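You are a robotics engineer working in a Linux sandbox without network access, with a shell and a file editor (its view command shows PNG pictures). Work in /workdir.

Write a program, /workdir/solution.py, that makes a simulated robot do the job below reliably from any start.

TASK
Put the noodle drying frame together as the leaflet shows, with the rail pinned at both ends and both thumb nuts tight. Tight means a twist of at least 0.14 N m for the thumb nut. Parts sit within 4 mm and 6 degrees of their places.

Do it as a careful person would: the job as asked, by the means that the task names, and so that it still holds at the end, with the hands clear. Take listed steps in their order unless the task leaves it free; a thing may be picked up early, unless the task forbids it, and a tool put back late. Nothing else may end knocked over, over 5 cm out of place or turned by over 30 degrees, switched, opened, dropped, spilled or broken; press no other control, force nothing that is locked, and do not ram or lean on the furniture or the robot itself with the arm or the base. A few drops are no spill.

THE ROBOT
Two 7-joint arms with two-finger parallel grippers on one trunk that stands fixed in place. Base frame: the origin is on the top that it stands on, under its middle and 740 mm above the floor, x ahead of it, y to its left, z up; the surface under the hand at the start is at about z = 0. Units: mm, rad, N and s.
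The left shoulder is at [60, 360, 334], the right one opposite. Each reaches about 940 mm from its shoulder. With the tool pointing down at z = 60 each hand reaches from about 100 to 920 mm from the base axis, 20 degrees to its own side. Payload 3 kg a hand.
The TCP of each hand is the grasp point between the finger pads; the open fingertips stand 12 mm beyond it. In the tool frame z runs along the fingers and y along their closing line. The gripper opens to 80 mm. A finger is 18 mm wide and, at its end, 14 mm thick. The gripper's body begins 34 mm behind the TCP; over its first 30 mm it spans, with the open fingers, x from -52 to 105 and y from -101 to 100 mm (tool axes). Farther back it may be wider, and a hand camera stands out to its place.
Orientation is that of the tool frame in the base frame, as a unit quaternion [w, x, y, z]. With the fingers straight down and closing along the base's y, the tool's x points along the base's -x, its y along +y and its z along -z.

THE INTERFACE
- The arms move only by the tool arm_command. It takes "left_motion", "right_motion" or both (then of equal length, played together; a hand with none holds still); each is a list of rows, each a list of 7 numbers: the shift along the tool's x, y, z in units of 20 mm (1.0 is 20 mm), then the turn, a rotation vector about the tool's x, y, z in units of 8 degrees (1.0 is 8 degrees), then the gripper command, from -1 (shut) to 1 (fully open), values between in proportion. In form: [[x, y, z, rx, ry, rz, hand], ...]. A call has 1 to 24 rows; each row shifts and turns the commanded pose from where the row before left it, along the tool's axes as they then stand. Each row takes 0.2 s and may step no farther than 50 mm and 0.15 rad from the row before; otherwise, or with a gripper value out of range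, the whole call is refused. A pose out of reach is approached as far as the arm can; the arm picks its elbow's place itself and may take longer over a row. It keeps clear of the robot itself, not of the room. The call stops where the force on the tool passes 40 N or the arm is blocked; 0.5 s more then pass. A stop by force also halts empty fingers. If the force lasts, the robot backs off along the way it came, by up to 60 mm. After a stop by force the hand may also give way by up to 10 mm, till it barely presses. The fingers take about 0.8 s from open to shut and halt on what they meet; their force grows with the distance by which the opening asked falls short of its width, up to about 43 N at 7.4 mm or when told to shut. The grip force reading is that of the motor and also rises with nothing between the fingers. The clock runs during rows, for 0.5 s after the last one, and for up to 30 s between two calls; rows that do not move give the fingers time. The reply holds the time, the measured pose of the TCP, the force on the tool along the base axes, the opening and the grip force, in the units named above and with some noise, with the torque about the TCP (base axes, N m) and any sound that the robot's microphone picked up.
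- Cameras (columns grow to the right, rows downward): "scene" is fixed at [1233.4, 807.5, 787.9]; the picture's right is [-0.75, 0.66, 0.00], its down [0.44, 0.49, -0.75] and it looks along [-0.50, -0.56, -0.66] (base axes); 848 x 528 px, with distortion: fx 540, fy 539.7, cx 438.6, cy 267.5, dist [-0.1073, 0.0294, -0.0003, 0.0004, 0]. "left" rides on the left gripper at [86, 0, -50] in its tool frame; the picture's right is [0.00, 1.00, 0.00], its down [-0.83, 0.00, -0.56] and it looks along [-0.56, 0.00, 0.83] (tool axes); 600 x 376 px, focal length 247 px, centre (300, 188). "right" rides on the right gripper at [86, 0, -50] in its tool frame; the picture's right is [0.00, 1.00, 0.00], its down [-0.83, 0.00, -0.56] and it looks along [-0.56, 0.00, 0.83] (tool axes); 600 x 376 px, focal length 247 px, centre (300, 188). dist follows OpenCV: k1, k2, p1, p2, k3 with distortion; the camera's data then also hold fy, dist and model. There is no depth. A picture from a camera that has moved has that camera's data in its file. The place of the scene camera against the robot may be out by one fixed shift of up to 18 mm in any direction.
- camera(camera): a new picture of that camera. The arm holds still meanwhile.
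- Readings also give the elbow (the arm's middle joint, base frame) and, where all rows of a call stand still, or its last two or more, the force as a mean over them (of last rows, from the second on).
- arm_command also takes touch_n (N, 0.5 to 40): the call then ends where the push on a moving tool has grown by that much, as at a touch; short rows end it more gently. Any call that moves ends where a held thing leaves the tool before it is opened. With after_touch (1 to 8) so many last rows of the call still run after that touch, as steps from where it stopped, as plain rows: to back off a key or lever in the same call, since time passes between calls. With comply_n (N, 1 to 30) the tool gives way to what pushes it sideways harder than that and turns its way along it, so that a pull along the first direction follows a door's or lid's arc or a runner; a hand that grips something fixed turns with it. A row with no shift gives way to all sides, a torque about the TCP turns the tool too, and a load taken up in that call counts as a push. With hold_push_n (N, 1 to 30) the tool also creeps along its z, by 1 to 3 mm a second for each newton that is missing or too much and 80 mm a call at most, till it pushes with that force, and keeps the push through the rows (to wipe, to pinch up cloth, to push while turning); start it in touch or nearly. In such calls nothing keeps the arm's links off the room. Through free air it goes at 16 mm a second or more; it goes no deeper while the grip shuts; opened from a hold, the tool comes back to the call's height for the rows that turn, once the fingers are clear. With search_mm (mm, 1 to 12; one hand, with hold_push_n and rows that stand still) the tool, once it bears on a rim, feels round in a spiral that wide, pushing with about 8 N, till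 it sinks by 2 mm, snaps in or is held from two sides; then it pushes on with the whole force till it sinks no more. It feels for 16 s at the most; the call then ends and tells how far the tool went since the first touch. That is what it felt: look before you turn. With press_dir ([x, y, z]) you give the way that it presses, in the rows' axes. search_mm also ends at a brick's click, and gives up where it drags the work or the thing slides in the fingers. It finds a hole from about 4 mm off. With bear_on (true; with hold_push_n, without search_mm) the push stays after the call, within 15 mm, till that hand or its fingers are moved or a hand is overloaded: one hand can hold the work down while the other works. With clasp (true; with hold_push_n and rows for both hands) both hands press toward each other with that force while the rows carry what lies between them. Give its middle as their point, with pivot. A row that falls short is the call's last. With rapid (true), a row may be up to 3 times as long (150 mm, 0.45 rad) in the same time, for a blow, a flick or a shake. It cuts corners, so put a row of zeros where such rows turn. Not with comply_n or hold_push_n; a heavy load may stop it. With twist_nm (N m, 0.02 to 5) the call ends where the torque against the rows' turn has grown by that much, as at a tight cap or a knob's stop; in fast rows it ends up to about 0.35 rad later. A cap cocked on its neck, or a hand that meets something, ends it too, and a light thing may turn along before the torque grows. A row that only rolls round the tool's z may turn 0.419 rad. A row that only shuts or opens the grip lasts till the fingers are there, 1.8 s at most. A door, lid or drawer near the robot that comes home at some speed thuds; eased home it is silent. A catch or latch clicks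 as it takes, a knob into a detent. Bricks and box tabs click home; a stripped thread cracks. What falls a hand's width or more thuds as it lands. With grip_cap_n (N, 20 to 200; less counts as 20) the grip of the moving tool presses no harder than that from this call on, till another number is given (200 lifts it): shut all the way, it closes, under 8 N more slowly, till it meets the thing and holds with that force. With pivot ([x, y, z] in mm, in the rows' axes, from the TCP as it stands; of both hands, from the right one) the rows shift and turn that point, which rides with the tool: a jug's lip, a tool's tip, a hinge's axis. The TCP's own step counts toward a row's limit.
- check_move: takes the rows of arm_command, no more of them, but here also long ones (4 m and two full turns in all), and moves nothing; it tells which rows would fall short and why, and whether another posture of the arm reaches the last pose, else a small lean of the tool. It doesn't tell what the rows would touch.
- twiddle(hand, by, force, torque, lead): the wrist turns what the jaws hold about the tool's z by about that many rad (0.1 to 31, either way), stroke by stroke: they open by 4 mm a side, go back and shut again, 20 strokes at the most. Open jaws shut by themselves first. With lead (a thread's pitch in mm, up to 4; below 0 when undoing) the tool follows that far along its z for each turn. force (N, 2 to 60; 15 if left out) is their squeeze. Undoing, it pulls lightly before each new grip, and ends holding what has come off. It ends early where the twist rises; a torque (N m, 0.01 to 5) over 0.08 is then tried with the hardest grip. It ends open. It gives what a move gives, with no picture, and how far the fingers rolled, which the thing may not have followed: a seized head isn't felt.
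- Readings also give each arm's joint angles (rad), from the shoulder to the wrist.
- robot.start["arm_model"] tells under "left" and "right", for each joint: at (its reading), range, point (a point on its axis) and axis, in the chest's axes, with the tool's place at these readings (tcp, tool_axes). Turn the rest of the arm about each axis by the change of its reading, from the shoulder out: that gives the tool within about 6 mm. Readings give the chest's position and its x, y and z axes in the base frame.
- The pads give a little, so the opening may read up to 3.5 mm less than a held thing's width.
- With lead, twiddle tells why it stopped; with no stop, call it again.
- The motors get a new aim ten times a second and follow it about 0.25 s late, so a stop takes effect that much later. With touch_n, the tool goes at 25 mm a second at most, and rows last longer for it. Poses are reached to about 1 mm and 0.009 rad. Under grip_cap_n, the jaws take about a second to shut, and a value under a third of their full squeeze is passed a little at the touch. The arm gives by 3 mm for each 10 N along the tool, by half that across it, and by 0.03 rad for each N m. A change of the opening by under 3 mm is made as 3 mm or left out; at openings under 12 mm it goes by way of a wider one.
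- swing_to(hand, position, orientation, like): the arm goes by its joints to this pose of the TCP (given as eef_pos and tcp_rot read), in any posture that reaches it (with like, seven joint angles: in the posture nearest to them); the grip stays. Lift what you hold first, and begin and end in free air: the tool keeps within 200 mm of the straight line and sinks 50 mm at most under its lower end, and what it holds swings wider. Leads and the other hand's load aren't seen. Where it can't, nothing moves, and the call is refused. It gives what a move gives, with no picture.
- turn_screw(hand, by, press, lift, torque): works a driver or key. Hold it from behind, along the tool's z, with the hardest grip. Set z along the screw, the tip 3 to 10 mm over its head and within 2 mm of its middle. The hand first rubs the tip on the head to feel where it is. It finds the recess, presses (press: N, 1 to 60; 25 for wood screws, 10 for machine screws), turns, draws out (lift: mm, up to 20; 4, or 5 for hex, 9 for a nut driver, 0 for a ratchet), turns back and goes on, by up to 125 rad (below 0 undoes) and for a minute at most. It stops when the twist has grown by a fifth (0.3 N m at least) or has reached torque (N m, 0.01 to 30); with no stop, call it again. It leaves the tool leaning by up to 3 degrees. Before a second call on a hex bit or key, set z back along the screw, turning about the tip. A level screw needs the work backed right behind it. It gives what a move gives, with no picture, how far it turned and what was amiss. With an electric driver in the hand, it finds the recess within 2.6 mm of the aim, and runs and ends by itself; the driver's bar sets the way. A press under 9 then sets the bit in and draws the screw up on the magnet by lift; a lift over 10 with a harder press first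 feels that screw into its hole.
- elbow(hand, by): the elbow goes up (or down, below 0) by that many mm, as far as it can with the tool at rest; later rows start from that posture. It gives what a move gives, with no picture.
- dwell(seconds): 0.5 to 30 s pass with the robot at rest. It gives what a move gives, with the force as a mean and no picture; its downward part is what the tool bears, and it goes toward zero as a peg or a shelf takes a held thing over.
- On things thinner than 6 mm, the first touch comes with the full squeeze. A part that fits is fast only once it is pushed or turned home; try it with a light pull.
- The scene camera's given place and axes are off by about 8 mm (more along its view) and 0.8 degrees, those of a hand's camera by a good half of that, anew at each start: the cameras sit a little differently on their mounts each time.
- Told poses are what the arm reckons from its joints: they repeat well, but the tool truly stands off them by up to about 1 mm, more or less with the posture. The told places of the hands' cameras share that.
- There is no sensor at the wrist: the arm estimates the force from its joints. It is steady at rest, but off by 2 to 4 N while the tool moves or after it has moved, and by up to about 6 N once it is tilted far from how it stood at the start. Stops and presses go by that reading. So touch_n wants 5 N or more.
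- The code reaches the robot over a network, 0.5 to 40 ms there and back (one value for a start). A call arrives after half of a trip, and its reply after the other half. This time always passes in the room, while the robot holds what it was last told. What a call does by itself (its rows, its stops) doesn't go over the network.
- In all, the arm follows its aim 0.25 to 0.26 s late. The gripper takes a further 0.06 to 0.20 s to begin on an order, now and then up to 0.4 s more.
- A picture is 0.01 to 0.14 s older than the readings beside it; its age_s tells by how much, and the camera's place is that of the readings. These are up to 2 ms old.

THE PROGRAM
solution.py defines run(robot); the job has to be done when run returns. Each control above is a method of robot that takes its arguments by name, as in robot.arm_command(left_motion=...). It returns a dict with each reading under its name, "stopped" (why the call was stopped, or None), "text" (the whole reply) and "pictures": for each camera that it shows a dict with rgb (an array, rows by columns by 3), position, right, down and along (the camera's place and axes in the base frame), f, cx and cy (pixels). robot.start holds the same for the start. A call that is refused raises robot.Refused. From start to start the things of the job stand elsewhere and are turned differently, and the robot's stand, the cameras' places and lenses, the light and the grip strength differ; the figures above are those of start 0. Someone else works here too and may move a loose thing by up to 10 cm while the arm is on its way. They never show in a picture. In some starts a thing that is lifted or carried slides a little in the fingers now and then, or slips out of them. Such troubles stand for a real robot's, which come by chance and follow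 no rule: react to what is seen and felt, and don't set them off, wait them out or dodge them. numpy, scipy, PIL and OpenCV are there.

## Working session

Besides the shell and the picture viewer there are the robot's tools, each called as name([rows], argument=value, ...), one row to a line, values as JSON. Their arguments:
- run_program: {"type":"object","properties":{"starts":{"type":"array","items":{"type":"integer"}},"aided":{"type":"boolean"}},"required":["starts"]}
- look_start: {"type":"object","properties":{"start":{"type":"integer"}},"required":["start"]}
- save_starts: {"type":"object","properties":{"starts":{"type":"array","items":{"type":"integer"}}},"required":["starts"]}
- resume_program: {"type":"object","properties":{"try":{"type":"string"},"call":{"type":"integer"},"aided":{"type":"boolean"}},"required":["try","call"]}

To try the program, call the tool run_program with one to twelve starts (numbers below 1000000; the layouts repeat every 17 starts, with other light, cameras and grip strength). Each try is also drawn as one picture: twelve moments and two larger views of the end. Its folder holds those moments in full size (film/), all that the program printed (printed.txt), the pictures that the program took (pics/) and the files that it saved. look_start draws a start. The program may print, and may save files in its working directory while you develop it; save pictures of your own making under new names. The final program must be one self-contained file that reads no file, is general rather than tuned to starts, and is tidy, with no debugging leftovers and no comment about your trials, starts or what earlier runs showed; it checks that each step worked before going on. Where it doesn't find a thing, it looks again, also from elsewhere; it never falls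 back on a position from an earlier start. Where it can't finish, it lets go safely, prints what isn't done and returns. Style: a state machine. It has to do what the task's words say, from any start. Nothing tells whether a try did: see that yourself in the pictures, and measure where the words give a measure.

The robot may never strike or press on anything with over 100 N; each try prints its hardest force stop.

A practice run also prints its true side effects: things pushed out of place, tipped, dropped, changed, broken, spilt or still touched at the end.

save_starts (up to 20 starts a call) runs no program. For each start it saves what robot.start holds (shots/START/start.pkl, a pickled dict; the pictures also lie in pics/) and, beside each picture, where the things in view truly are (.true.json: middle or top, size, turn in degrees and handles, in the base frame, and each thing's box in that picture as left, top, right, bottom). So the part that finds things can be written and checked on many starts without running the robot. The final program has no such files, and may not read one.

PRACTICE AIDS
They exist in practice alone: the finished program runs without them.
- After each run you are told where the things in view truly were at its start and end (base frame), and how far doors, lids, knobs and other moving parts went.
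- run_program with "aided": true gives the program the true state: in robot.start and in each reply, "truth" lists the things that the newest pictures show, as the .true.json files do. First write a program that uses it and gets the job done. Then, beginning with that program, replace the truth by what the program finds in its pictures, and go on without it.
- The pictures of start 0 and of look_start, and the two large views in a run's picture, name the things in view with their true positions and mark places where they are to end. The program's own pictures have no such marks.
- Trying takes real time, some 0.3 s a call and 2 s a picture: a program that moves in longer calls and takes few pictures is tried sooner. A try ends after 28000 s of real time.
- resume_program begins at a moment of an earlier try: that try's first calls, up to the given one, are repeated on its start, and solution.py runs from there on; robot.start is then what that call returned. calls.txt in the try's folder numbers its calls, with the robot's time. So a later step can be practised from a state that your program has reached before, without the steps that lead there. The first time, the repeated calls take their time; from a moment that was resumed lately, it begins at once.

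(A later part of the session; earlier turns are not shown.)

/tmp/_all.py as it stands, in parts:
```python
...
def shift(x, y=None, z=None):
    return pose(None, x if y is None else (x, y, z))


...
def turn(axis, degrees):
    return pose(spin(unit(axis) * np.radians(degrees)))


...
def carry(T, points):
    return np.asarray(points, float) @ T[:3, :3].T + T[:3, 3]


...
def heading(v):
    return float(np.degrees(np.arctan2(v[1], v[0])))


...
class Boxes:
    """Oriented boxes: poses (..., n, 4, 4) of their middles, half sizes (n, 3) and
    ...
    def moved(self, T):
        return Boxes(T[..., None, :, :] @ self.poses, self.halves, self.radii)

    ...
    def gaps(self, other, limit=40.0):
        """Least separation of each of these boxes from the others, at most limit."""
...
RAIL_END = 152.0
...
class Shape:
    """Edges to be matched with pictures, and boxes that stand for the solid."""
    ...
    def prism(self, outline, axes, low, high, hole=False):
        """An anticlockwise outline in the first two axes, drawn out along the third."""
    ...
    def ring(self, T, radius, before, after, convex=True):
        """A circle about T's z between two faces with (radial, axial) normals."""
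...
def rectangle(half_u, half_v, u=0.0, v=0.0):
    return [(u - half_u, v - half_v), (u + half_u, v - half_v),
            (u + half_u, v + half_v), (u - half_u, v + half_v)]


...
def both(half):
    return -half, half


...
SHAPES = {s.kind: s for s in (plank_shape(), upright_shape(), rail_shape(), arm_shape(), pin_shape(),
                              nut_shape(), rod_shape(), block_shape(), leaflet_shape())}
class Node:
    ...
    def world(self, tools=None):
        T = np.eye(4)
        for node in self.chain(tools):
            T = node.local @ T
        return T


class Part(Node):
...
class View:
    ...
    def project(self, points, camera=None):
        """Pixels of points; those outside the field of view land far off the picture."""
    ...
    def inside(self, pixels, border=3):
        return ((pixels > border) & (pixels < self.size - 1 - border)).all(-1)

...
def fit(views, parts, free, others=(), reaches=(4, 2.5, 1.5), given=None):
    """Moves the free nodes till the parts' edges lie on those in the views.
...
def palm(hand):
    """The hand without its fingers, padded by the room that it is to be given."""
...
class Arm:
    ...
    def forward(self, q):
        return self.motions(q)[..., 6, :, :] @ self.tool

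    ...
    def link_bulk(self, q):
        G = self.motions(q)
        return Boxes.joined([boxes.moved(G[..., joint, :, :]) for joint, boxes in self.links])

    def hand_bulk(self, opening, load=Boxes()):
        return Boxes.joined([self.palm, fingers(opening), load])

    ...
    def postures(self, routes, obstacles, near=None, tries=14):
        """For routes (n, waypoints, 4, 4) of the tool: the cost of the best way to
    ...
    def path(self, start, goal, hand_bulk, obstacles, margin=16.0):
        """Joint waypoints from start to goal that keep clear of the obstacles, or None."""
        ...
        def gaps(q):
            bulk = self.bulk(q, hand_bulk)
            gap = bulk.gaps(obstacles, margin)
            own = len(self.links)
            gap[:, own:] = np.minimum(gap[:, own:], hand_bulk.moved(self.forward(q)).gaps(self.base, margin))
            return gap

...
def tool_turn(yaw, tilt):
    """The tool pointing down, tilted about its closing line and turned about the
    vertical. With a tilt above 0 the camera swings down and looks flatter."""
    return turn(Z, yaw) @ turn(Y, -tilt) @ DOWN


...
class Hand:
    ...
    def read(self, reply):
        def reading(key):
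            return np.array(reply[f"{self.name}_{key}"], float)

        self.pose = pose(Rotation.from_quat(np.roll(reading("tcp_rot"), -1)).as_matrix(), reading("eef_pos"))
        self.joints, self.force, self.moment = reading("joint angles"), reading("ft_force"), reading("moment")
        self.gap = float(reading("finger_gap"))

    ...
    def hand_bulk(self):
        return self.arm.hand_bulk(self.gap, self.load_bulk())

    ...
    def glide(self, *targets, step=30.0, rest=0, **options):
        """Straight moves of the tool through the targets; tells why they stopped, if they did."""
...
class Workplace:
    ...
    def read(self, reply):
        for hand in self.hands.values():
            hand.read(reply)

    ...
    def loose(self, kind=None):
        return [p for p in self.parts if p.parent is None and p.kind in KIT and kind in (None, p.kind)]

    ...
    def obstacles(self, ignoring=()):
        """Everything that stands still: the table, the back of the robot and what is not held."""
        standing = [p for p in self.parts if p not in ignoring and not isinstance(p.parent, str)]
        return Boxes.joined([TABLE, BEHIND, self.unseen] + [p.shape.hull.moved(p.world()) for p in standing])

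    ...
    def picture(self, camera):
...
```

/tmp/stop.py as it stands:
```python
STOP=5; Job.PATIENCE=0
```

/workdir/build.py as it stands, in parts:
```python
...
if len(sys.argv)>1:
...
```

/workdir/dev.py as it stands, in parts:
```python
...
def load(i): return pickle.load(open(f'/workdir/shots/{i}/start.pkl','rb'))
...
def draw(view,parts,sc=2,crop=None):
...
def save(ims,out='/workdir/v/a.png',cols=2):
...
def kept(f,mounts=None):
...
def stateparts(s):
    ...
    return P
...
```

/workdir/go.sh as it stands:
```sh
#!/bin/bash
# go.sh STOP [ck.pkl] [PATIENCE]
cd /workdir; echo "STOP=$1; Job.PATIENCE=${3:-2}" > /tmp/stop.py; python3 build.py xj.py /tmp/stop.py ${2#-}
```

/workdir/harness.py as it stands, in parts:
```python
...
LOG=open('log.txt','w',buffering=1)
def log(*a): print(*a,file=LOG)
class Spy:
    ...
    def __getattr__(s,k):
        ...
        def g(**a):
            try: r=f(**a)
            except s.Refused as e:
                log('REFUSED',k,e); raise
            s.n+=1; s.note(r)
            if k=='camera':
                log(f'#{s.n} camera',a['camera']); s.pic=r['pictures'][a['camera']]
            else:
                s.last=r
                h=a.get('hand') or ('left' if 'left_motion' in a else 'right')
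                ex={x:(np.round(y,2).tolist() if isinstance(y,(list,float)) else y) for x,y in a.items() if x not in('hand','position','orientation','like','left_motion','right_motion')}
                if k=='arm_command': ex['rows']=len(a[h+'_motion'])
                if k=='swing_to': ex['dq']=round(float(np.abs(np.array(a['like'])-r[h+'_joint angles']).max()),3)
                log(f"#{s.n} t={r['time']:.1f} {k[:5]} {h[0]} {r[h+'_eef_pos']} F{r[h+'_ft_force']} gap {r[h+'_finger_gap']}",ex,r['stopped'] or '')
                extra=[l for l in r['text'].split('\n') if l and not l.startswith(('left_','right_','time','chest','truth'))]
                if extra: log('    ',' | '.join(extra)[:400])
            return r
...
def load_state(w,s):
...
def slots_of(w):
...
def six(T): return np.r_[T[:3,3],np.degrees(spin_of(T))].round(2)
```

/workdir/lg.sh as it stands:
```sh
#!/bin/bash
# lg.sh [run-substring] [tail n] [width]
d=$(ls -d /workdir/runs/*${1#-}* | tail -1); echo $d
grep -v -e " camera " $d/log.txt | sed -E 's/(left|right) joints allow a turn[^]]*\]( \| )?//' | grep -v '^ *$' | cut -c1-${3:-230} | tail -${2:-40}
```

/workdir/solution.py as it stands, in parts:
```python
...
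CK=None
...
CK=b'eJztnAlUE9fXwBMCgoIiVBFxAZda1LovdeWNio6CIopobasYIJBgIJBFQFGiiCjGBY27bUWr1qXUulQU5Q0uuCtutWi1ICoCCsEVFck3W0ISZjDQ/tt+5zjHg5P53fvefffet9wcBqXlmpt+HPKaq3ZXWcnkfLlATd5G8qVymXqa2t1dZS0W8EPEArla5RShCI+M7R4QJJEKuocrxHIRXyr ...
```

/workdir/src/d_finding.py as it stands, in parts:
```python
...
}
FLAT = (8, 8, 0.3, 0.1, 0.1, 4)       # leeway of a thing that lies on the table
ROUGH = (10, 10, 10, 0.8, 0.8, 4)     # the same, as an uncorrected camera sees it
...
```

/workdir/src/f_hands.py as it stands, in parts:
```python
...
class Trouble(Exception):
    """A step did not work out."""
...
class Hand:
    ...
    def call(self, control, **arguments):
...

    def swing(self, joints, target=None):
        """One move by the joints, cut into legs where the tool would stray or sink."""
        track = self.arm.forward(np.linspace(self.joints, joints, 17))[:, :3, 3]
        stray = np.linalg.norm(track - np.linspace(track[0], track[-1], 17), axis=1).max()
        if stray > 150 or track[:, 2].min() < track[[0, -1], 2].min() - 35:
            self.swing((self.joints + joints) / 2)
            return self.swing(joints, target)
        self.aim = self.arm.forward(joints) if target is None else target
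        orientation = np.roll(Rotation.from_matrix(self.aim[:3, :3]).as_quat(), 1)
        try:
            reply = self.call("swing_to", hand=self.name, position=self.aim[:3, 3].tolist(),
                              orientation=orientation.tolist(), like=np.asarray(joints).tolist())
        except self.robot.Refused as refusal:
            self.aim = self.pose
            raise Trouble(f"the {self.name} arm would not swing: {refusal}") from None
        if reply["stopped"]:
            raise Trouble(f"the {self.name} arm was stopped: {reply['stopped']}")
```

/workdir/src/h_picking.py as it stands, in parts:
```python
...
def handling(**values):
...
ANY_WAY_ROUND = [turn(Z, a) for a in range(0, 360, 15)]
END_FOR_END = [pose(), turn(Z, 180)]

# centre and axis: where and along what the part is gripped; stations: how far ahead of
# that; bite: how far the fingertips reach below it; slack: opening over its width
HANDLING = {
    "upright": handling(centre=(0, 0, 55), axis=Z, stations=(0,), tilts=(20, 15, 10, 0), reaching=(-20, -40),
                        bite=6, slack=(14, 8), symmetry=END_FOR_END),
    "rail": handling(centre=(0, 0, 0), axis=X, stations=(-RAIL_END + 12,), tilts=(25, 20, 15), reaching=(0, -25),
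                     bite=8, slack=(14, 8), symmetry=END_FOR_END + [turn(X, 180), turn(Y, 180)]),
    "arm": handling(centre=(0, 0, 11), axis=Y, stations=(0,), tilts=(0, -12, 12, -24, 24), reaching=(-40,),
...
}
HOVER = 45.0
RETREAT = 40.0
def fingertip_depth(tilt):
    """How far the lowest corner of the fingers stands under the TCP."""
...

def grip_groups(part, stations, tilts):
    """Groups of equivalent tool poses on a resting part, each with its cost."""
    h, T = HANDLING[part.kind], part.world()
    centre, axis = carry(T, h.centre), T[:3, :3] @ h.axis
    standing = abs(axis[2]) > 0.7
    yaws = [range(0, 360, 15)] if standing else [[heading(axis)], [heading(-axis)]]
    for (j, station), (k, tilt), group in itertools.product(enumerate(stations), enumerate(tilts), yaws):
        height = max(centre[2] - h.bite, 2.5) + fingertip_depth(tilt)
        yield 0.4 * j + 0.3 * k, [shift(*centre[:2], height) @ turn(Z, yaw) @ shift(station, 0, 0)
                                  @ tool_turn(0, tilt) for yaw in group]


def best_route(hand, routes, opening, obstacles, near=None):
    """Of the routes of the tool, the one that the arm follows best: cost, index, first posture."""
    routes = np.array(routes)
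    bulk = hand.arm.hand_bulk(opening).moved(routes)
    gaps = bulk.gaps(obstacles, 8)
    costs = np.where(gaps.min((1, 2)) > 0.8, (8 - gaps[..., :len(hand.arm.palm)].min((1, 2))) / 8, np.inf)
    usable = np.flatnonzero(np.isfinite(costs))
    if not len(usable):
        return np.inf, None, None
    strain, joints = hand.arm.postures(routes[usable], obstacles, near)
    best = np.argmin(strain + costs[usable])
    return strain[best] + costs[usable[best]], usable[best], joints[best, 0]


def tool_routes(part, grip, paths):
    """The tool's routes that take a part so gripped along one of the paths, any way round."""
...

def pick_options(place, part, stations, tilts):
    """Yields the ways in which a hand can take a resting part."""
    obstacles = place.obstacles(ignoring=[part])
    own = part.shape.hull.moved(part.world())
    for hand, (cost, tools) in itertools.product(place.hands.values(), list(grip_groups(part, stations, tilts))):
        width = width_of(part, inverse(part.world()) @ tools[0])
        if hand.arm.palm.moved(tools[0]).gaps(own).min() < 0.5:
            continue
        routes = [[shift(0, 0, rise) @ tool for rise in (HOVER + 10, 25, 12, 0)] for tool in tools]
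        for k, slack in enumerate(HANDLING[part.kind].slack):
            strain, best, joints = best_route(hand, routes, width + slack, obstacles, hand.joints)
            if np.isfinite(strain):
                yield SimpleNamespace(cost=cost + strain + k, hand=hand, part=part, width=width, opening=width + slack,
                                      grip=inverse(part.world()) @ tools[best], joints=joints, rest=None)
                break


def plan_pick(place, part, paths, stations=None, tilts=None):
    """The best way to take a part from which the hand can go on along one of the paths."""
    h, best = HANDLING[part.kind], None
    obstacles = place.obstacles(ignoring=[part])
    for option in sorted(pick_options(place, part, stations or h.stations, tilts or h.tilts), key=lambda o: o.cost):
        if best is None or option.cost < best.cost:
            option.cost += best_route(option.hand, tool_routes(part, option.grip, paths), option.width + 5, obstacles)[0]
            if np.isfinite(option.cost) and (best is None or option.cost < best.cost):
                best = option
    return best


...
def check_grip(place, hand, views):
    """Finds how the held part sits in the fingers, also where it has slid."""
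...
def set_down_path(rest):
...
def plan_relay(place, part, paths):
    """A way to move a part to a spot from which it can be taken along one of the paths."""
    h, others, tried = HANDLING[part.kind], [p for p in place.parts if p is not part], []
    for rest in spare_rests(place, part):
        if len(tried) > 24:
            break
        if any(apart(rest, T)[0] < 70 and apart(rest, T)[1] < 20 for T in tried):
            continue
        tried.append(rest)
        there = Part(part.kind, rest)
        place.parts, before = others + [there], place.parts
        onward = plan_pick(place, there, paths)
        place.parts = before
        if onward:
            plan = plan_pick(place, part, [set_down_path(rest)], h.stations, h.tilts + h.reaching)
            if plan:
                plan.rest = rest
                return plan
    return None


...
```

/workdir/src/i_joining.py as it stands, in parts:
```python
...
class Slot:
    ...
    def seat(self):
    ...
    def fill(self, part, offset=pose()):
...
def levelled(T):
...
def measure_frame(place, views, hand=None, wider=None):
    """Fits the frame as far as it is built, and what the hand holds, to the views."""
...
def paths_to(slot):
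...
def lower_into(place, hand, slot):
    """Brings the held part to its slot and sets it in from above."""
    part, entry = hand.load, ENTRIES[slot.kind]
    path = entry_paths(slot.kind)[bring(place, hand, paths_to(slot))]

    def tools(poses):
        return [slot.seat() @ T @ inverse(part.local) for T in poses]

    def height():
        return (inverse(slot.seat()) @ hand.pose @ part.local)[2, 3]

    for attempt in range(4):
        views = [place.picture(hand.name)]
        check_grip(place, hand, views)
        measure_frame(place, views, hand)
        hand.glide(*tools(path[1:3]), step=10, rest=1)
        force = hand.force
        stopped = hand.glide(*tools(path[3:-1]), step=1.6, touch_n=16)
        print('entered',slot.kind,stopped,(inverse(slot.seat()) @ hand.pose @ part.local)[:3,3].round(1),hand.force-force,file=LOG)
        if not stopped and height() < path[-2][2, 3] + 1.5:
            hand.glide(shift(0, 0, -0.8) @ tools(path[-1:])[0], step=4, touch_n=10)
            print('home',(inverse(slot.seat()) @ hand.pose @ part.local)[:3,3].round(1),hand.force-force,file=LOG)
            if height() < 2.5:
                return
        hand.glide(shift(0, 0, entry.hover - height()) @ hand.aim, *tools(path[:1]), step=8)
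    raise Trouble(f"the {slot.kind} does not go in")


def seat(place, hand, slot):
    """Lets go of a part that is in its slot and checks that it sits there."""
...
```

resume_program(try="013_start2", call=159, aided=true)

```text
start 2: the program ran to its end; ended at 172 s after 0 calls; force stops 0; side effects: none; picture: runs/014_start2/film.png
truly, at the start (base frame, mm): frame plank middle [645.0, 156.0, 14.0], turned 82.0 degrees; frame upright middle [691.0, 377.0, 8.0], turned 0.0 degrees; notched arm middle [739.0, 521.0, 11.0], turned -87.0 degrees; locking pin middle [817.0, 202.0, 26.0], turned 90.0 degrees; frame upright middle [690.0, 448.0, 8.0], turned 3.0 degrees; notched arm middle [617.0, 631.0, 11.0], turned 87.0 degrees; locking pin middle [850.0, 311.0, 24.0], turned 171.0 degrees; frame rail middle [762.0, 149.0, 10.0], turned 87.0 degrees; drying rod middle [691.0, -308.0, 16.0], turned 175.0 degrees; drying rod middle [694.0, -268.0, 16.0], turned 175.0 degrees; drying rod middle [699.0, -224.0, 16.0], turned 175.0 degrees; drying rod middle [703.0, -183.0, 16.0], turned 175.0 degrees; drying rod middle [707.0, -141.0, 16.0], turned 175.0 degrees; drying rod middle [711.0, -99.0, 16.0], turned 175.0 degrees; thumb nut middle [747.0, -43.0, 8.0], turned -110.0 degrees; thumb nut middle [833.0, 67.0, 8.0], turned -143.0 degrees
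truly, at the end (base frame, mm): frame plank middle [646.0, 156.0, 14.0], turned 82.0 degrees; frame upright middle [661.0, 271.0, 118.0], turned -98.0 degrees; notched arm middle [739.0, 521.0, 11.0], turned -87.0 degrees; locking pin middle [817.0, 202.0, 26.0], turned 90.0 degrees; frame upright middle [630.0, 43.0, 118.0], turned -98.0 degrees; notched arm middle [617.0, 631.0, 11.0], turned 87.0 degrees; locking pin middle [850.0, 311.0, 24.0], turned 171.0 degrees; frame rail middle [645.0, 156.0, 97.0], turned 82.0 degrees; drying rod middle [691.0, -308.0, 16.0], turned 175.0 degrees; drying rod middle [694.0, -268.0, 16.0], turned 175.0 degrees; drying rod middle [699.0, -224.0, 16.0], turned 175.0 degrees; drying rod middle [703.0, -183.0, 16.0], turned 175.0 degrees; drying rod middle [707.0, -141.0, 16.0], turned 175.0 degrees; drying rod middle [711.0, -99.0, 16.0], turned 175.0 degrees; thumb nut middle [669.0, -49.0, 8.0], turned -100.0 degrees; thumb nut middle [833.0, 67.0, 8.0], turned -143.0 degrees
Trouble: no pin can be taken to its place.
```

```bash
cd /workdir && ./lg.sh - 100 260
```

```text
/workdir/runs/014_start2
STATE choose
TROUBLE no pin can be taken to its place
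```

```bash
cd /workdir && cat > off.py <<'E'
from dev import *
import time as _t
_cwd=os.getcwd(); os.chdir('/tmp'); CK=None; exec(open('/workdir/harness.py').read()); os.chdir(_cwd); LOG=sys.stdout
class Fake: pass
def offline(f):
    ck=pickle.load(open(f,'rb')); r=Fake(); r.start=ck['start']; w=Workplace(r); w.read(ck['last']); load_state(w,ck['state']); return w
def why(hand,route,opening,obst):
    route=np.array(route); g=hand.arm.hand_bulk(opening).moved(route).gaps(obst,8)
    c,q=hand.arm.postures(route[None],obst,None,30); c2,q2=hand.arm.postures(route[None],Boxes(),None,30)
    return 'gaps',g.min(1).round(1),'box',g.argmin(1),'cost',c.round(2),'free',c2.round(2)
E
cat > t14.py <<'E'
from off import *
w=offline('runs/013_start2/ck_rail.pkl'); S=slots_of(w); print([(s.kind,s.part is not None) for s in S])
for slot in S[3:5]:
  print('slot',slot.seat()[:3,3])
  for p in w.loose('pin'):
    h=HANDLING['pin']; t=_t.time()
    O=list(pick_options(w,p,h.stations,h.tilts)); print(p.local[:3,3],[(o.hand.name,round(o.cost,2),six(o.grip)) for o in O],_t.time()-t)
    for o in O[:1]:
        R=tool_routes(p,o.grip,paths_to(slot)); ob=w.obstacles([p])
        g=o.hand.arm.hand_bulk(23).moved(np.array(R)).gaps(ob,8); k=g.min((1,2)).argmax(); print(k,why(o.hand,R[k],23,ob))
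E
python3 t14.py
```

```text
[('upright', True), ('upright', True), ('rail', True), ('pin', False), ('pin', False), ('arm', False), ('arm', False), ('nut', False), ('nut', False), ('rod', False), ('rod', False), ('rod', False), ('rod', False), ('rod', False), ('rod', False)]
slot [625.76  22.61 106.64]Traceback (most recent call last):
  File "/workdir/t14.py", line 6, in <module>
    h=HANDLING['pin']; t=_t.time()
                         ^^
NameError: name '_t' is not defined
```

```bash
cd /workdir && sed -i 's/import time as _t/import time/' off.py && sed -i 's/_t\.time/time.time/g' t14.py && python3 t14.py
```

```text
[('upright', True), ('upright', True), ('rail', True), ('pin', False), ('pin', False), ('arm', False), ('arm', False), ('nut', False), ('nut', False), ('rod', False), ('rod', False), ('rod', False), ('rod', False), ('rod', False), ('rod', False)]
slot [625.76  22.61 106.64]
[849.72 311.69  28.72] [('left', np.float64(0.4), array([  4.8 ,  -7.01,  15.79, 120.57, -63.55,  69.59])), ('left', np.float64(0.7), array([  4.8 ,  -7.01,  14.97, 114.65, -60.42,  75.86])), ('left', np.float64(0.65), array([ -4.8 ,   7.01,  15.92,  77.61, 147.23, -10.23])), ('left', np.float64(1.31), array([  -7.67,    3.67,   14.  ,  -39.86, -175.52,    0.01]))] 0.7775716781616211
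4 ('gaps', array([  7.5, -12.4, -12.6, -12.7, -13. ,   8. ]), 'box', array([9, 9, 9, 9, 9, 0]), 'cost', array([1.14]), 'free', array([0.73]))
[817.37 202.52  29.28] [] 0.1693708896636963
slot [662.51 288.08 107.48]
[849.72 311.69  28.72] [('left', np.float64(0.4), array([  4.8 ,  -7.01,  15.79, 120.57, -63.55,  69.59])), ('left', np.float64(0.7), array([  4.8 ,  -7.01,  14.97, 114.65, -60.42,  75.86])), ('left', np.float64(0.64), array([ -4.8 ,   7.01,  15.92,  77.61, 147.23, -10.23])), ('left', np.float64(1.31), array([  -7.67,    3.67,   14.  ,  -39.86, -175.52,    0.01]))] 0.6366589069366455
16 ('gaps', array([ -8.3, -13.2, -13.2, -13.3, -13.3,   8. ]), 'box', array([6, 9, 9, 9, 9, 0]), 'cost', array([0.06]), 'free', array([0.06]))
[817.37 202.52  29.28] [] 0.07075667381286621
```

```bash
cd /workdir && python3 - <<'E'
s=open('src/h_picking.py').read()
a=s.index('# centre and axis'); b=s.index('HOVER = 45')
s=s[:a]+'''def grips(stations, tilts):
    return [(station, tilt) for station in stations for tilt in tilts]


# centre and axis: where and along what the part is gripped; grips: how far from there, and
# with what tilt, the best first; reaching: more grips, good enough to move it nearer;
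# bite: how far the fingertips reach below the centre; slack: opening over its width
HANDLING = {
    "upright": handling(centre=(0, 0, 55), axis=Z, bite=6, slack=(14, 8), symmetry=END_FOR_END,
                        grips=grips([0], (20, 15, 10, 0)), reaching=grips((0, 40), (0, -20, -40))),
    "rail": handling(centre=(0, 0, 0), axis=X, bite=8, slack=(14, 8),
                     symmetry=END_FOR_END + [turn(X, 180), turn(Y, 180)],
                     grips=grips([12 - RAIL_END], (25, 20, 15)), reaching=grips((0, 60), (0, -25))),
    "arm": handling(centre=(0, 0, 11), axis=Y, bite=8, slack=(14, 8), symmetry=END_FOR_END,
                    grips=grips([0], (0, -12, 12, -24, 24)), reaching=grips((47, 77), (0, -25, -40))),
    "pin": handling(centre=(0, 0, 10), axis=Z, bite=7, slack=(14, 8), symmetry=ANY_WAY_ROUND,
                    grips=grips([8.5], (-60, -67)) + grips([-5], (20, 10)), reaching=grips([0], (0, -30, -45))),
    "nut": handling(centre=(0, 0, 8), axis=Z, bite=5.5, slack=(14, 8), symmetry=ANY_WAY_ROUND,
                    grips=[(0, 0)], reaching=grips([0], (-20, 20, -35, -45))),
    "rod": handling(centre=(0, 0, 0), axis=X, bite=5, slack=(12,), symmetry=END_FOR_END,
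                    grips=grips((0, 30, 60), (0, -15, 15, -30)), reaching=grips([100], (0, -30))),
}
'''+s[b:]
a=s.index('def grip_groups'); b=s.index('def best_route')
s=s[:a]+'''def grip_groups(part, choices):
    """Groups of equivalent tool poses on a resting part, each with its cost."""
    h, T = HANDLING[part.kind], part.world()
    centre, axis = carry(T, h.centre), T[:3, :3] @ h.axis
    standing = abs(axis[2]) > 0.7
    yaws = [heading(T[:3, 0]) + np.arange(0, 360, 15)] if standing else [[heading(axis)], [heading(-axis)]]
    for (k, (station, tilt)), group in itertools.product(enumerate(choices), yaws):
        height = max(centre[2] - h.bite, 2.5) + fingertip_depth(tilt)
        yield 0.3 * k, [shift(*centre[:2], height) @ turn(Z, yaw) @ shift(station, 0, 0)
                        @ tool_turn(0, tilt) for yaw in group]


'''+s[b:]
s=s.replace("def pick_options(place, part, stations, tilts):","def pick_options(place, part, choices):").replace("list(grip_groups(part, stations, tilts))","list(grip_groups(part, choices))")
s=s.replace("def plan_pick(place, part, paths, stations=None, tilts=None):","def plan_pick(place, part, paths, reaching=False):")
s=s.replace("pick_options(place, part, stations or h.stations, tilts or h.tilts)","pick_options(place, part, h.grips + h.reaching * reaching)")
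s=s.replace("plan_pick(place, part, [set_down_path(rest)], h.stations, h.tilts + h.reaching)","plan_pick(place, part, [set_down_path(rest)], reaching=True)")
s=s.replace("    h, others, tried = HANDLING[part.kind], [p for p in place.parts if p is not part], []","    others, tried = [p for p in place.parts if p is not part], []")
open('src/h_picking.py','w').write(s)
E
sed -i 's/h.stations,h.tilts/h.grips/' t14.py; cat >> t14.py <<'E'
    t=time.time(); pl=plan_pick(w,p,paths_to(slot)); print('direct',pl and (pl.hand.name,pl.cost),time.time()-t)
    if not pl:
        t=time.time(); pl=plan_relay(w,p,paths_to(slot)); print('relay',pl and (pl.hand.name,pl.cost,pl.rest[:3,3],six(pl.grip)),time.time()-t)
E
python3 t14.py | sed 's/np.float64//g; s/array//g' | cut -c1-300
```

```text
[('upright', True), ('upright', True), ('rail', True), ('pin', False), ('pin', False), ('arm', False), ('arm', False), ('nut', False), ('nut', False), ('rod', False), ('rod', False), ('rod', False), ('rod', False), ('rod', False), ('rod', False)]
slot [625.76  22.61 106.64]
[849.72 311.69  28.72] [('left', (0.38), ([ -4.25,   7.36,  16.8 , 117.  , -67.54,  67.53])), ('left', (0.68), ([ -4.25,   7.36,  15.97, 111.18, -64.18,  73.57])), ('left', (0.63), ([ -2.5 ,   4.33,  17.36,  81.04, 140.37, -14.3 ])), ('left', (0.98), ([ -2.5 ,   4.33,  16.38,  85.59, 148.26,  -7.5 ]
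4 ('gaps', ([8. , 6. , 5.9, 5.8, 3.3, 8. ]), 'box', ([0, 6, 6, 6, 6, 0]), 'cost', ([0.74]), 'free', ([0.51]))
direct ('left', (1.1230638977183502)) 0.7824594974517822
[817.37 202.52  29.28] [] 0.07064485549926758
direct None 0.07171869277954102
relay None 22.047319412231445
slot [662.51 288.08 107.48]
[849.72 311.69  28.72] [('left', (0.38), ([ -4.25,   7.36,  16.8 , 117.  , -67.54,  67.53])), ('left', (0.68), ([ -4.25,   7.36,  15.97, 111.18, -64.18,  73.57])), ('left', (0.63), ([ -2.5 ,   4.33,  17.36,  81.04, 140.37, -14.3 ])), ('left', (0.98), ([ -2.5 ,   4.33,  16.38,  85.59, 148.26,  -7.5 ]
40 ('gaps', ([8., 3., 3., 3., 3., 8.]), 'box', ([0, 6, 6, 6, 6, 0]), 'cost', ([0.05]), 'free', ([0.05]))
direct ('left', (0.4308722373686183)) 0.851975679397583
[817.37 202.52  29.28] [] 0.06419730186462402
direct None 0.06569766998291016
relay None 21.242999792099
```

```bash
cd /workdir && cat > t14.py <<'E'
from off import *
w=offline('runs/013_start2/ck_rail.pkl'); S=slots_of(w)
for p in w.parts: print(p.kind,six(p.world()))
p=w.loose('pin')[1]
ob=w.obstacles([p]); hand=w.hands['left']
for c,tools in grip_groups(p,HANDLING['pin'].grips):
    g=hand.arm.hand_bulk(32).moved(np.array(tools)).gaps(ob,8); print(g.min(1).round(1),g.argmin(1), hand.arm.palm.moved(tools[0]).gaps(p.shape.hull.moved(p.world())).min())
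E
python3 t14.py | cut -c1-300
```

```text
leaflet [455.25 181.4    3.58   0.29  -0.33 -16.06]
plank [644.6  156.13  -0.86   0.    -0.02  82.19]
block [818.46 226.64   1.67  -0.01  -0.01  89.82]
upright [628.5   41.41  27.74  -0.26   0.65  82.63]
upright [660.09 270.81  27.12   0.08  -0.07  82.38]
rail [644.15 155.37  97.06   0.07  -0.2   82.12]
arm [739.51 522.68   0.34  -0.02  -0.11  93.04]
arm [616.66 632.53   0.06  -0.02  -0.02  86.95]
rod [708.85 -99.1   16.6    0.06  -0.01 174.53]
rod [ 692.67 -268.97   16.68    0.04   -0.01  174.51]
rod [ 688.94 -308.68   16.65    0.06   -0.01  174.53]
rod [ 705.02 -141.01   16.68    0.05   -0.01  174.56]
rod [ 700.8  -182.92   16.91    0.01   -0.    174.59]
rod [ 696.83 -224.83   16.64   -0.02    0.    174.54]
pin [849.72 311.69  28.72  -0.    -0.01  -4.41]
pin [817.37 202.52  29.28   0.     0.     0.  ]
nut [832.54  66.51   0.35  -0.01  -0.     0.05]
nut [668.64 -49.49  -0.01   0.    -0.    -0.  ]
[  0.6  -3.8   0.6   0.6  -3.7 -10.1  -7.7  -9.7  -5.9 -31.5 -36.1 -27.8 -27.1 -21.9  -5.8   0.6   0.6   0.6   0.6   0.6   0.6   0.6   0.6   0.6] [9 0 6 6 1 1 1 1 0 5 4 4 4 4 4 9 9 9 9 9 9 9 9 9] 29.3967437620324
[  0.6  -9.7  -1.9   0.6  -6.4 -15.8 -13.1 -15.3 -10.6 -32.7 -42.4 -35.9 -35.8 -28.8 -11.4   0.1   0.6   0.6   0.6   0.6   0.6   0.6   0.6   0.6] [9 0 0 6 1 1 1 1 0 5 4 4 4 4 4 0 9 9 9 9 9 9 9 9] 29.426246296940107
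[0.6 0.6 0.6 0.6 0.6 0.6 0.6 0.6 0.6 0.6 0.6 0.6 0.6 0.6 0.6 0.6 0.6 0.6 0.6 0.6 0.6 0.6 0.6 0.6] [9 6 6 6 6 6 6 6 6 6 6 6 6 9 9 9 9 9 9 9 9 9 9 9] 27.316443231387396
[0.6 0.6 0.6 0.6 0.6 0.6 0.6 0.6 0.6 0.6 0.6 0.6 0.6 0.6 0.6 0.6 0.6 0.6 0.6 0.6 0.6 0.6 0.6 0.6] [9 6 6 6 6 6 6 6 6 6 6 6 6 9 9 9 9 9 9 9 9 9 9 9] 26.82711194054955
```

```bash
cd /workdir && cat > t15.py <<'E'
from dev import *
def mk(a,b,h):
    s = Shape("block", "blue")
    s.prism(rectangle(a, b), (X, Y, Z), 0, h)
    for side in both(1): s.ring(shift(side * 25, 0, h), 5, (0, 1), (0, 1))
    s.fill((both(a), both(b), (0, h))); s.hull = s.solid
    return s
for run in ('008_start2','007_start9','007_start15','007_start0'):
    fs=sorted(glob.glob(f'runs/{run}/v0*.pkl'))[:11]
    try:
        ck=pickle.load(open(glob.glob(f'runs/{run}/ck_*.pkl')[0],'rb'))['state']
    except Exception as e: print(run,e); continue
    V=[kept(f) for f in fs]; P=stateparts(ck)
    for v in V:
        if v.mount.parent: v.mount.local=ck['hands'][v.mount.parent]['mount']
        else: v.mount.local=ck['scene']
    b0=[p for p in P if p.kind=='block'][0]; O=[p for p in P if p is not b0]; res=[]
    for d in itertools.product((49,50,51),(19,20,21),(29,30,31,32,33)):
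        SHAPES['block']=mk(*d); b=Part('block',levelled(b0.local))
        r=fit(V,[b],{b:(3,3,.01,.01,.01,2)},O,(3,1.5)); res.append((round(r.share[b],3),d,b))
    res.sort(key=lambda r:-r[0]); print(run,[r[:2] for r in res[:5]])
    b=res[0][2]; ims=[]
    for v in V[4:10]:
        c=v.project(b.local[:3,3]+15*Z).astype(int)
        if v.inside(c,60): ims.append(draw(v,[b],4,(c[0]-60,c[1]-60,c[0]+60,c[1]+60)))
    if run=='008_start2': save(ims[:2],cols=2)
E
python3 t15.py | sed 's/np.float64//g'
```

```text
008_start2 [((0.859), (50, 20, 32)), ((0.847), (50, 20, 31)), ((0.811), (49, 20, 32)), ((0.811), (50, 21, 31)), ((0.795), (49, 20, 31))]
007_start9 list index out of range
007_start15 list index out of range
007_start0 list index out of range
```

View /workdir/v/a.png

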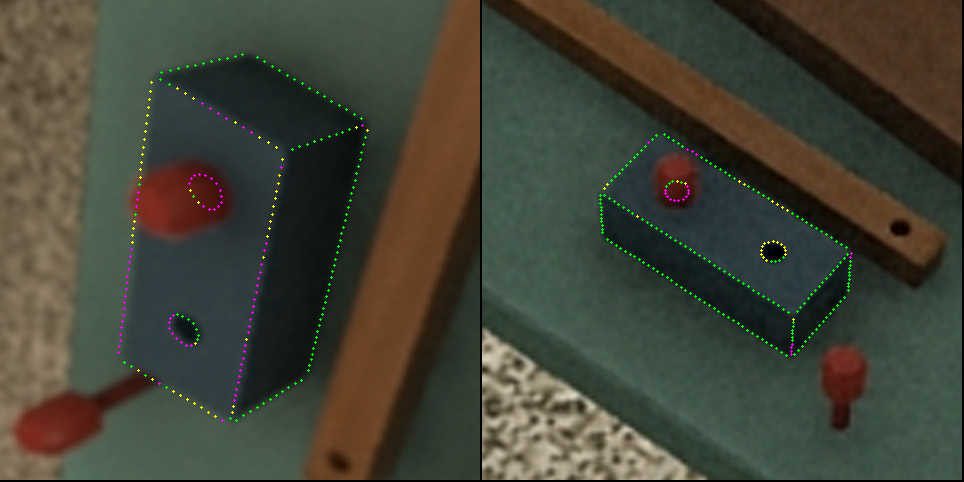

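```bash
cd /workdir && sed -i 's/^FLAT = (8, 8, 0.3, 0.1, 0.1, 4)     /FLAT = (8, 8, 0.06, 0.03, 0.03, 4)   /' src/d_finding.py && sed -i 's/axis=Z, bite=7, slack/axis=Z, bite=6, slack/' src/h_picking.py && grep -n "^FLAT" src/d_finding.py && python3 - <<'E'
s=open('/workdir/src/h_picking.py').read()
s=s.replace('''    others, tried = [p for p in place.parts if p is not part], []
''','''    h, others, tried = HANDLING[part.kind], [p for p in place.parts if p is not part], []
    if not any(pick_options(place, part, h.grips + h.reaching)):
        return None
''')
open('/workdir/src/h_picking.py','w').write(s)
s=open('/workdir/src/i_joining.py').read()
s=s.replace('''        views = [place.picture(hand.name)]
        check_grip(place, hand, views)
        measure_frame(place, views, hand)
        hand.glide(*tools(path[1:3]), step=10, rest=1)
''','''        views = [place.picture(hand.name)]
        check_grip(place, hand, views)
        r=measure_frame(place, views, hand)
        print('  aim',{p.kind:round(float(s),2) for p,s in r.share.items()},'inhand',six(part.local),'seat',six(slot.seat()),'host',six(slot.host.part.local),file=LOG)
        hand.glide(*tools(path[1:3]), step=10, rest=1)
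''')
open('/workdir/src/i_joining.py','w').write(s)
E
./go.sh 7 runs/013_start2/ck_rail.pkl 0
```

```text
27:FLAT = (8, 8, 0.06, 0.03, 0.03, 4)     # leeway of a thing that lies on the table
resume at call 159
2045 lines
```

resume_program(try="013_start2", call=159, aided=true)

```text
start 2: the program ran to its end; ended at 191 s after 13 calls; force stops 0; side effects: nr pin2 is still touched; picture: runs/015_start2/film.png
truly, at the start (base frame, mm): frame plank middle [645.0, 156.0, 14.0], turned 82.0 degrees; frame upright middle [691.0, 377.0, 8.0], turned 0.0 degrees; notched arm middle [739.0, 521.0, 11.0], turned -87.0 degrees; locking pin middle [817.0, 202.0, 26.0], turned 90.0 degrees; frame upright middle [690.0, 448.0, 8.0], turned 3.0 degrees; notched arm middle [617.0, 631.0, 11.0], turned 87.0 degrees; locking pin middle [850.0, 311.0, 24.0], turned 171.0 degrees; frame rail middle [762.0, 149.0, 10.0], turned 87.0 degrees; drying rod middle [691.0, -308.0, 16.0], turned 175.0 degrees; drying rod middle [694.0, -268.0, 16.0], turned 175.0 degrees; drying rod middle [699.0, -224.0, 16.0], turned 175.0 degrees; drying rod middle [703.0, -183.0, 16.0], turned 175.0 degrees; drying rod middle [707.0, -141.0, 16.0], turned 175.0 degrees; drying rod middle [711.0, -99.0, 16.0], turned 175.0 degrees; thumb nut middle [747.0, -43.0, 8.0], turned -110.0 degrees; thumb nut middle [833.0, 67.0, 8.0], turned -143.0 degrees
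truly, at the end (base frame, mm): frame plank middle [646.0, 156.0, 14.0], turned 82.0 degrees; frame upright middle [661.0, 271.0, 118.0], turned -98.0 degrees; notched arm middle [739.0, 521.0, 11.0], turned -87.0 degrees; locking pin middle [817.0, 202.0, 26.0], turned 90.0 degrees; frame upright middle [630.0, 43.0, 118.0], turned -98.0 degrees; notched arm middle [617.0, 631.0, 11.0], turned 87.0 degrees; locking pin middle [850.0, 311.0, 79.0], turned 171.0 degrees; frame rail middle [645.0, 156.0, 97.0], turned 82.0 degrees; drying rod middle [691.0, -308.0, 16.0], turned 175.0 degrees; drying rod middle [694.0, -268.0, 16.0], turned 175.0 degrees; drying rod middle [699.0, -224.0, 16.0], turned 175.0 degrees; drying rod middle [703.0, -183.0, 16.0], turned 175.0 degrees; drying rod middle [707.0, -141.0, 16.0], turned 175.0 degrees; drying rod middle [711.0, -99.0, 16.0], turned 175.0 degrees; thumb nut middle [669.0, -49.0, 8.0], turned -100.0 degrees; thumb nut middle [833.0, 67.0, 8.0], turned -143.0 degrees
Trouble: the left arm would not swing: it found no way there; nothing moved.
```

```bash
cd /workdir && sed -i 's/| grep -v .^ \*\$./| sed -E "s,np.float64,,g; s, +, ,g; s,\\\[ ,[,g" &/' lg.sh && ./lg.sh - 130 260
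```

```text
/workdir/runs/015_start2
STATE choose
PLAN pin left 1.12 [849.72 311.69 28.72] [-4.25 7.36 17.8 117. -67.54 67.53] False cpu 2.1
STATE pick
#160 t=176.4 swing r [627.0, -456.0, 278.7] F[1.0, 1.2, -1.2] gap 33.4 {'dq': 0.006} 
#161 t=178.1 swing r [329.5, -719.8, 380.4] F[-0.4, 0.9, -1.3] gap 33.4 {'dq': 0.022} 
#162 t=179.0 arm_c l [694.6, 360.0, 96.4] F[0.1, -1.4, 0.3] gap 79.8 {'rows': 2} 
#163 t=181.5 swing l [777.3, 313.0, 103.6] F[1.4, -0.7, 1.0] gap 79.8 {'dq': 0.013} 
#164 t=183.9 swing l [845.6, 319.5, 101.8] F[0.5, 1.2, -0.4] gap 79.8 {'dq': 0.029} 
 = v160l
 = v161s
#167 t=186.2 arm_c l [845.6, 319.5, 91.7] F[0.2, 0.5, -0.3] gap 32.5 {'rows': 4} 
#168 t=187.9 arm_c l [845.8, 319.5, 46.8] F[0.2, 1.5, -0.3] gap 32.5 {'rows': 6} 
#169 t=189.2 arm_c l [845.8, 319.6, 46.9] F[0.2, 1.5, 0.1] gap 16.3 {'rows': 2} 
#170 t=190.6 arm_c l [845.9, 319.5, 101.0] F[-0.2, -0.2, -0.8] gap 16.3 {'rows': 4} 
STATE join
 = v162l
REFUSED swing_to it found no way there; nothing moved
TROUBLE the left arm would not swing: it found no way there; nothing moved
```

```bash
cd /workdir && python3 - <<'E'
s=open('/workdir/src/f_hands.py').read()
a=s.index('    def swing')
s=s[:a]+'''    def swing(self, joints, target=None):
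        """One move by the joints, cut into legs where the tool would stray or sink or it is refused."""
        track = self.arm.forward(np.linspace(self.joints, joints, 17))[:, :3, 3]
        stray = np.linalg.norm(track - np.linspace(track[0], track[-1], 17), axis=1).max()
        if stray < 150 and track[:, 2].min() > track[[0, -1], 2].min() - 35:
            before, self.aim = self.aim, self.arm.forward(joints) if target is None else target
            orientation = np.roll(Rotation.from_matrix(self.aim[:3, :3]).as_quat(), 1)
            try:
                stopped = self.call("swing_to", hand=self.name, position=self.aim[:3, 3].tolist(),
                                    orientation=orientation.tolist(), like=np.asarray(joints).tolist())["stopped"]
            except self.robot.Refused as refusal:
                self.aim = before
                if np.abs(joints - self.joints).max() < 0.3:
                    raise Trouble(f"the {self.name} arm would not swing: {refusal}") from None
            else:
                if stopped or np.abs(joints - self.joints).max() > 0.5:
                    raise Trouble(f"the {self.name} arm did not get there: {stopped or 'it took another posture'}")
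                return
        self.swing((self.joints + joints) / 2)
        self.swing(joints, target)
'''
open('/workdir/src/f_hands.py','w').write(s)
h=open('harness.py').read()
h=h.replace("log('REFUSED',k,e); raise","log('REFUSED',k,e,np.round(a.get('position',0)),np.round(a.get('like',0),2),s.last.get(a.get('hand','left')+'_joint angles')); raise")
open('harness.py','w').write(h)
E
./go.sh 7 runs/013_start2/ck_rail.pkl 0
```

```text
resume at call 159
2048 lines
```

resume_program(try="013_start2", call=159, aided=true)

```text
start 2: the program ran to its end; ended at 249 s after 51 calls; force stops 0; side effects: none; picture: runs/016_start2/film.png
truly, at the start (base frame, mm): frame plank middle [645.0, 156.0, 14.0], turned 82.0 degrees; frame upright middle [691.0, 377.0, 8.0], turned 0.0 degrees; notched arm middle [739.0, 521.0, 11.0], turned -87.0 degrees; locking pin middle [817.0, 202.0, 26.0], turned 90.0 degrees; frame upright middle [690.0, 448.0, 8.0], turned 3.0 degrees; notched arm middle [617.0, 631.0, 11.0], turned 87.0 degrees; locking pin middle [850.0, 311.0, 24.0], turned 171.0 degrees; frame rail middle [762.0, 149.0, 10.0], turned 87.0 degrees; drying rod middle [691.0, -308.0, 16.0], turned 175.0 degrees; drying rod middle [694.0, -268.0, 16.0], turned 175.0 degrees; drying rod middle [699.0, -224.0, 16.0], turned 175.0 degrees; drying rod middle [703.0, -183.0, 16.0], turned 175.0 degrees; drying rod middle [707.0, -141.0, 16.0], turned 175.0 degrees; drying rod middle [711.0, -99.0, 16.0], turned 175.0 degrees; thumb nut middle [747.0, -43.0, 8.0], turned -110.0 degrees; thumb nut middle [833.0, 67.0, 8.0], turned -143.0 degrees
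truly, at the end (base frame, mm): frame plank middle [646.0, 156.0, 14.0], turned 82.0 degrees; frame upright middle [661.0, 271.0, 118.0], turned -98.0 degrees; notched arm middle [739.0, 521.0, 11.0], turned -87.0 degrees; locking pin middle [460.0, 50.0, 9.0], turned 9.0 degrees; frame upright middle [630.0, 43.0, 118.0], turned -98.0 degrees; notched arm middle [617.0, 631.0, 11.0], turned 87.0 degrees; locking pin middle [627.0, 24.0, 101.0], turned -43.0 degrees; frame rail middle [645.0, 156.0, 97.0], turned 82.0 degrees; drying rod middle [691.0, -308.0, 16.0], turned 175.0 degrees; drying rod middle [694.0, -268.0, 16.0], turned 175.0 degrees; drying rod middle [699.0, -224.0, 16.0], turned 175.0 degrees; drying rod middle [703.0, -183.0, 16.0], turned 175.0 degrees; drying rod middle [707.0, -141.0, 16.0], turned 175.0 degrees; drying rod middle [711.0, -99.0, 16.0], turned 175.0 degrees; thumb nut middle [669.0, -49.0, 8.0], turned -100.0 degrees; thumb nut middle [833.0, 67.0, 8.0], turned -143.0 degrees
Trouble: something has been moved.
```

```bash
cd /workdir && ./lg.sh - 200 260 | tail -n +17
```

```text
REFUSED swing_to it found no way there; nothing moved [713. 88. 440.] [0.27 0.8 0.22 0.57 -0.02 1.88 0.42] [-0.232, 1.009, 0.194, 1.295, 1.19, 0.904, 1.04]
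#171 t=191.6 swing l [804.4, 133.8, 283.2] F[0.4, 0.7, 0.5] gap 16.3 {'dq': 0.038} 
#172 t=194.1 swing l [712.8, 88.0, 440.7] F[0.7, 0.4, -0.7] gap 16.3 {'dq': 0.024} 
REFUSED swing_to it found no way there; nothing moved [633. -15. 434.] [0.66 0.69 0.3 0.96 -1. 1.93 -0.74] [0.278, 0.801, 0.197, 0.574, 0.002, 1.883, 0.417]
REFUSED swing_to it found no way there; nothing moved [673. 45. 412.] [0.47 0.74 0.25 0.77 -0.5 1.91 -0.16] [0.278, 0.801, 0.197, 0.574, 0.002, 1.883, 0.417]
#173 t=195.2 swing l [692.9, 66.6, 419.4] F[0.3, 0.1, 0.5] gap 16.3 {'dq': 0.068} 
#174 t=196.4 swing l [673.0, 45.0, 411.2] F[-1.6, -0.7, -2.0] gap 16.3 {'dq': 0.026} 
#175 t=198.0 swing l [633.4, -14.2, 434.2] F[0.1, 0.8, -2.6] gap 16.3 {'dq': 0.034} 
#176 t=199.4 swing l [621.7, -5.2, 164.2] F[-0.1, 0.3, -2.9] gap 16.3 {'dq': 0.003} 
 = v163l
 aim {'plank': 0.93, 'upright': 1.0, 'rail': 0.89, 'pin': 1.0} inhand [-11.02 0.19 16.62 156. 0.28 89.62] seat [626.91 23.16 107.97 -0.01 -0.07 82.15] host [-1.65 0.12 97.96 -0.04 -0.04 -0.06]
#178 t=201.0 arm_c l [625.4, 14.6, 157.3] F[-0.8, 0.0, -2.7] gap 16.3 {'rows': 5} 
#179 t=202.6 arm_c l [625.4, 14.9, 148.8] F[-0.5, -0.6, -3.2] gap 16.3 {'touch_n': 16, 'rows': 5} 
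entered pin None [0.5 0.2 23. ] [0.3 -0.6 -0.5]
#180 t=204.3 arm_c l [625.7, 14.4, 125.3] F[0.4, 0.5, -1.9] gap 16.3 {'touch_n': 10, 'rows': 6} 
home [0. -0.1 -0.5] [1.2 0.5 0.8]
#181 t=205.4 arm_c l [625.8, 14.5, 125.3] F[0.4, 0.5, -2.0] gap 28.3 {'rows': 2} 
#182 t=207.0 arm_c l [620.8, -19.1, 145.7] F[-0.2, 0.8, -2.4] gap 28.3 {'rows': 5} 
#183 t=208.5 arm_c l [620.8, -19.0, 145.4] F[-0.3, 0.8, -2.5] gap 80.0 {'rows': 2} 
 = v164l
 = v165s
seated pin [0.34 -0.22 -0.14 0.11 -0.6 -0. ] {'plank': (0.98), 'upright': (0.96), 'rail': (0.88), 'pin': (0.8)} [645.45 156.51 0.33 -0.01 0. 82.26]
STATE choose
CHECKPOINT 04 call 185 cpu 3.6
PLAN pin left 1.39 [817.37 202.52 29.28] [-2.5 -4.33 18.35 -81.04 140.36 14.28] [474. -44. 29.] cpu 8.7
STATE pick
#186 t=214.9 arm_c l [620.8, -19.0, 145.4] F[-0.2, 0.7, -2.3] gap 80.0 {'rows': 2} 
#187 t=216.7 swing l [621.5, -19.2, 279.4] F[-0.2, 1.1, -2.5] gap 80.0 {'dq': 0.027} 
#188 t=219.0 swing l [725.0, 69.2, 279.3] F[-1.0, 0.1, -1.7] gap 80.0 {'dq': 0.005} 
#189 t=221.5 swing l [814.9, 198.3, 102.6] F[-0.1, 0.0, -2.1] gap 80.0 {'dq': 0.005} 
 = v166l
 = v167s
#192 t=223.8 arm_c l [814.8, 199.6, 92.3] F[0.0, 0.4, -1.1] gap 32.4 {'rows': 4} 
#193 t=225.6 arm_c l [814.7, 199.9, 47.4] F[0.7, 0.7, -0.9] gap 32.4 {'rows': 6} 
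#194 t=226.9 arm_c l [814.7, 199.9, 47.4] F[0.7, 0.7, -1.0] gap 16.8 {'rows': 2} 
#195 t=228.4 arm_c l [814.9, 199.7, 102.5] F[-1.3, 0.8, -1.8] gap 16.8 {'rows': 4} 
STATE relay
#196 t=232.8 swing l [472.6, -39.3, 359.6] F[0.2, 0.4, -0.9] gap 16.8 {'dq': 0.047} 
#197 t=235.6 swing l [473.1, -39.6, 90.8] F[1.1, -0.1, -1.2] gap 16.8 {'dq': 0.019} 
 = v168l
SLID [0.95 0.18 18.39 -99.44 -129.48 17.64] [-0.44 0.17 17.47 -96.15 -125.22 22.46]
#199 t=237.0 arm_c l [472.2, -36.7, 66.7] F[0.6, -0.2, 0.6] gap 16.8 {'rows': 4} stopped in row 4 (left hand): the arm was blocked; the commanded pose is now the measured one
 the left forearm leant on something, up to 11 N | stops so far: 1 | stopped in row 4 (left hand): the arm was blocked; the commanded pose is now the measured one
#200 t=239.3 arm_c l [472.6, -36.5, 44.9] F[-0.5, 0.1, 3.5] gap 16.8 {'touch_n': 6, 'rows': 9} 
 the left forearm leant on something, up to 12 N | stops so far: 1
#201 t=240.7 arm_c l [472.2, -36.4, 43.8] F[-0.2, 0.2, 0.7] gap 29.8 {'rows': 2} 
 the left forearm leant on something, up to 5 N | stops so far: 1
#202 t=242.2 arm_c l [467.9, -19.4, 79.8] F[-0.2, -0.4, -1.0] gap 29.8 {'rows': 5} 
 stops so far: 1
STATE choose
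PLAN pin left 0.44 [474. -44. 29.] [-2.2 -8.21 17.79 -104.27 -80.01 -60.2 ] False cpu 10.5
STATE pick
#203 t=244.8 arm_c l [467.6, -19.5, 80.7] F[0.3, -0.4, -0.7] gap 79.6 {'rows': 2} 
 stops so far: 1
#204 t=247.0 swing l [475.0, -54.7, 101.8] F[0.3, -0.6, -2.4] gap 79.6 {'dq': 0.003} 
 stops so far: 1
#205 t=248.9 swing l [472.7, -52.3, 101.9] F[-1.0, 0.1, -3.5] gap 79.6 {'dq': 0.01} 
 stops so far: 1
 = v169l
 = v170s
TROUBLE something has been moved
```

```bash
cd /workdir && python3 sv.py 016 3 520 163 164 168 169 170:300,50,700,320 ; ls runs/016_start2/film; cat >> harness.py <<'E'
_oldread=Workplace.read
TRACK=[]
def _read(self,reply):
    _oldread(self,reply); TRACK.append((getattr(self.robot,'n',0),{n:(h.joints,h.gap) for n,h in self.hands.items()}))
    if 'leant' in reply.get('text','') or reply.get('stopped'):
        for n,h in self.hands.items():
            g=h.arm.link_bulk(h.joints).gaps(self.obstacles(),60)
            if g.min()<30: log('   near',n,h.joints.tolist(),g.round(0))
Workplace.read=_read
E
```

```text
ok /workdir/runs/016_start2
00_172s.png
01_172s.png
02_183s.png
03_183s.png
04_194s.png
05_204s.png
06_222s.png
07_222s.png
08_236s.png
09_249s.png
10_249s.png
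11_249s.png
```

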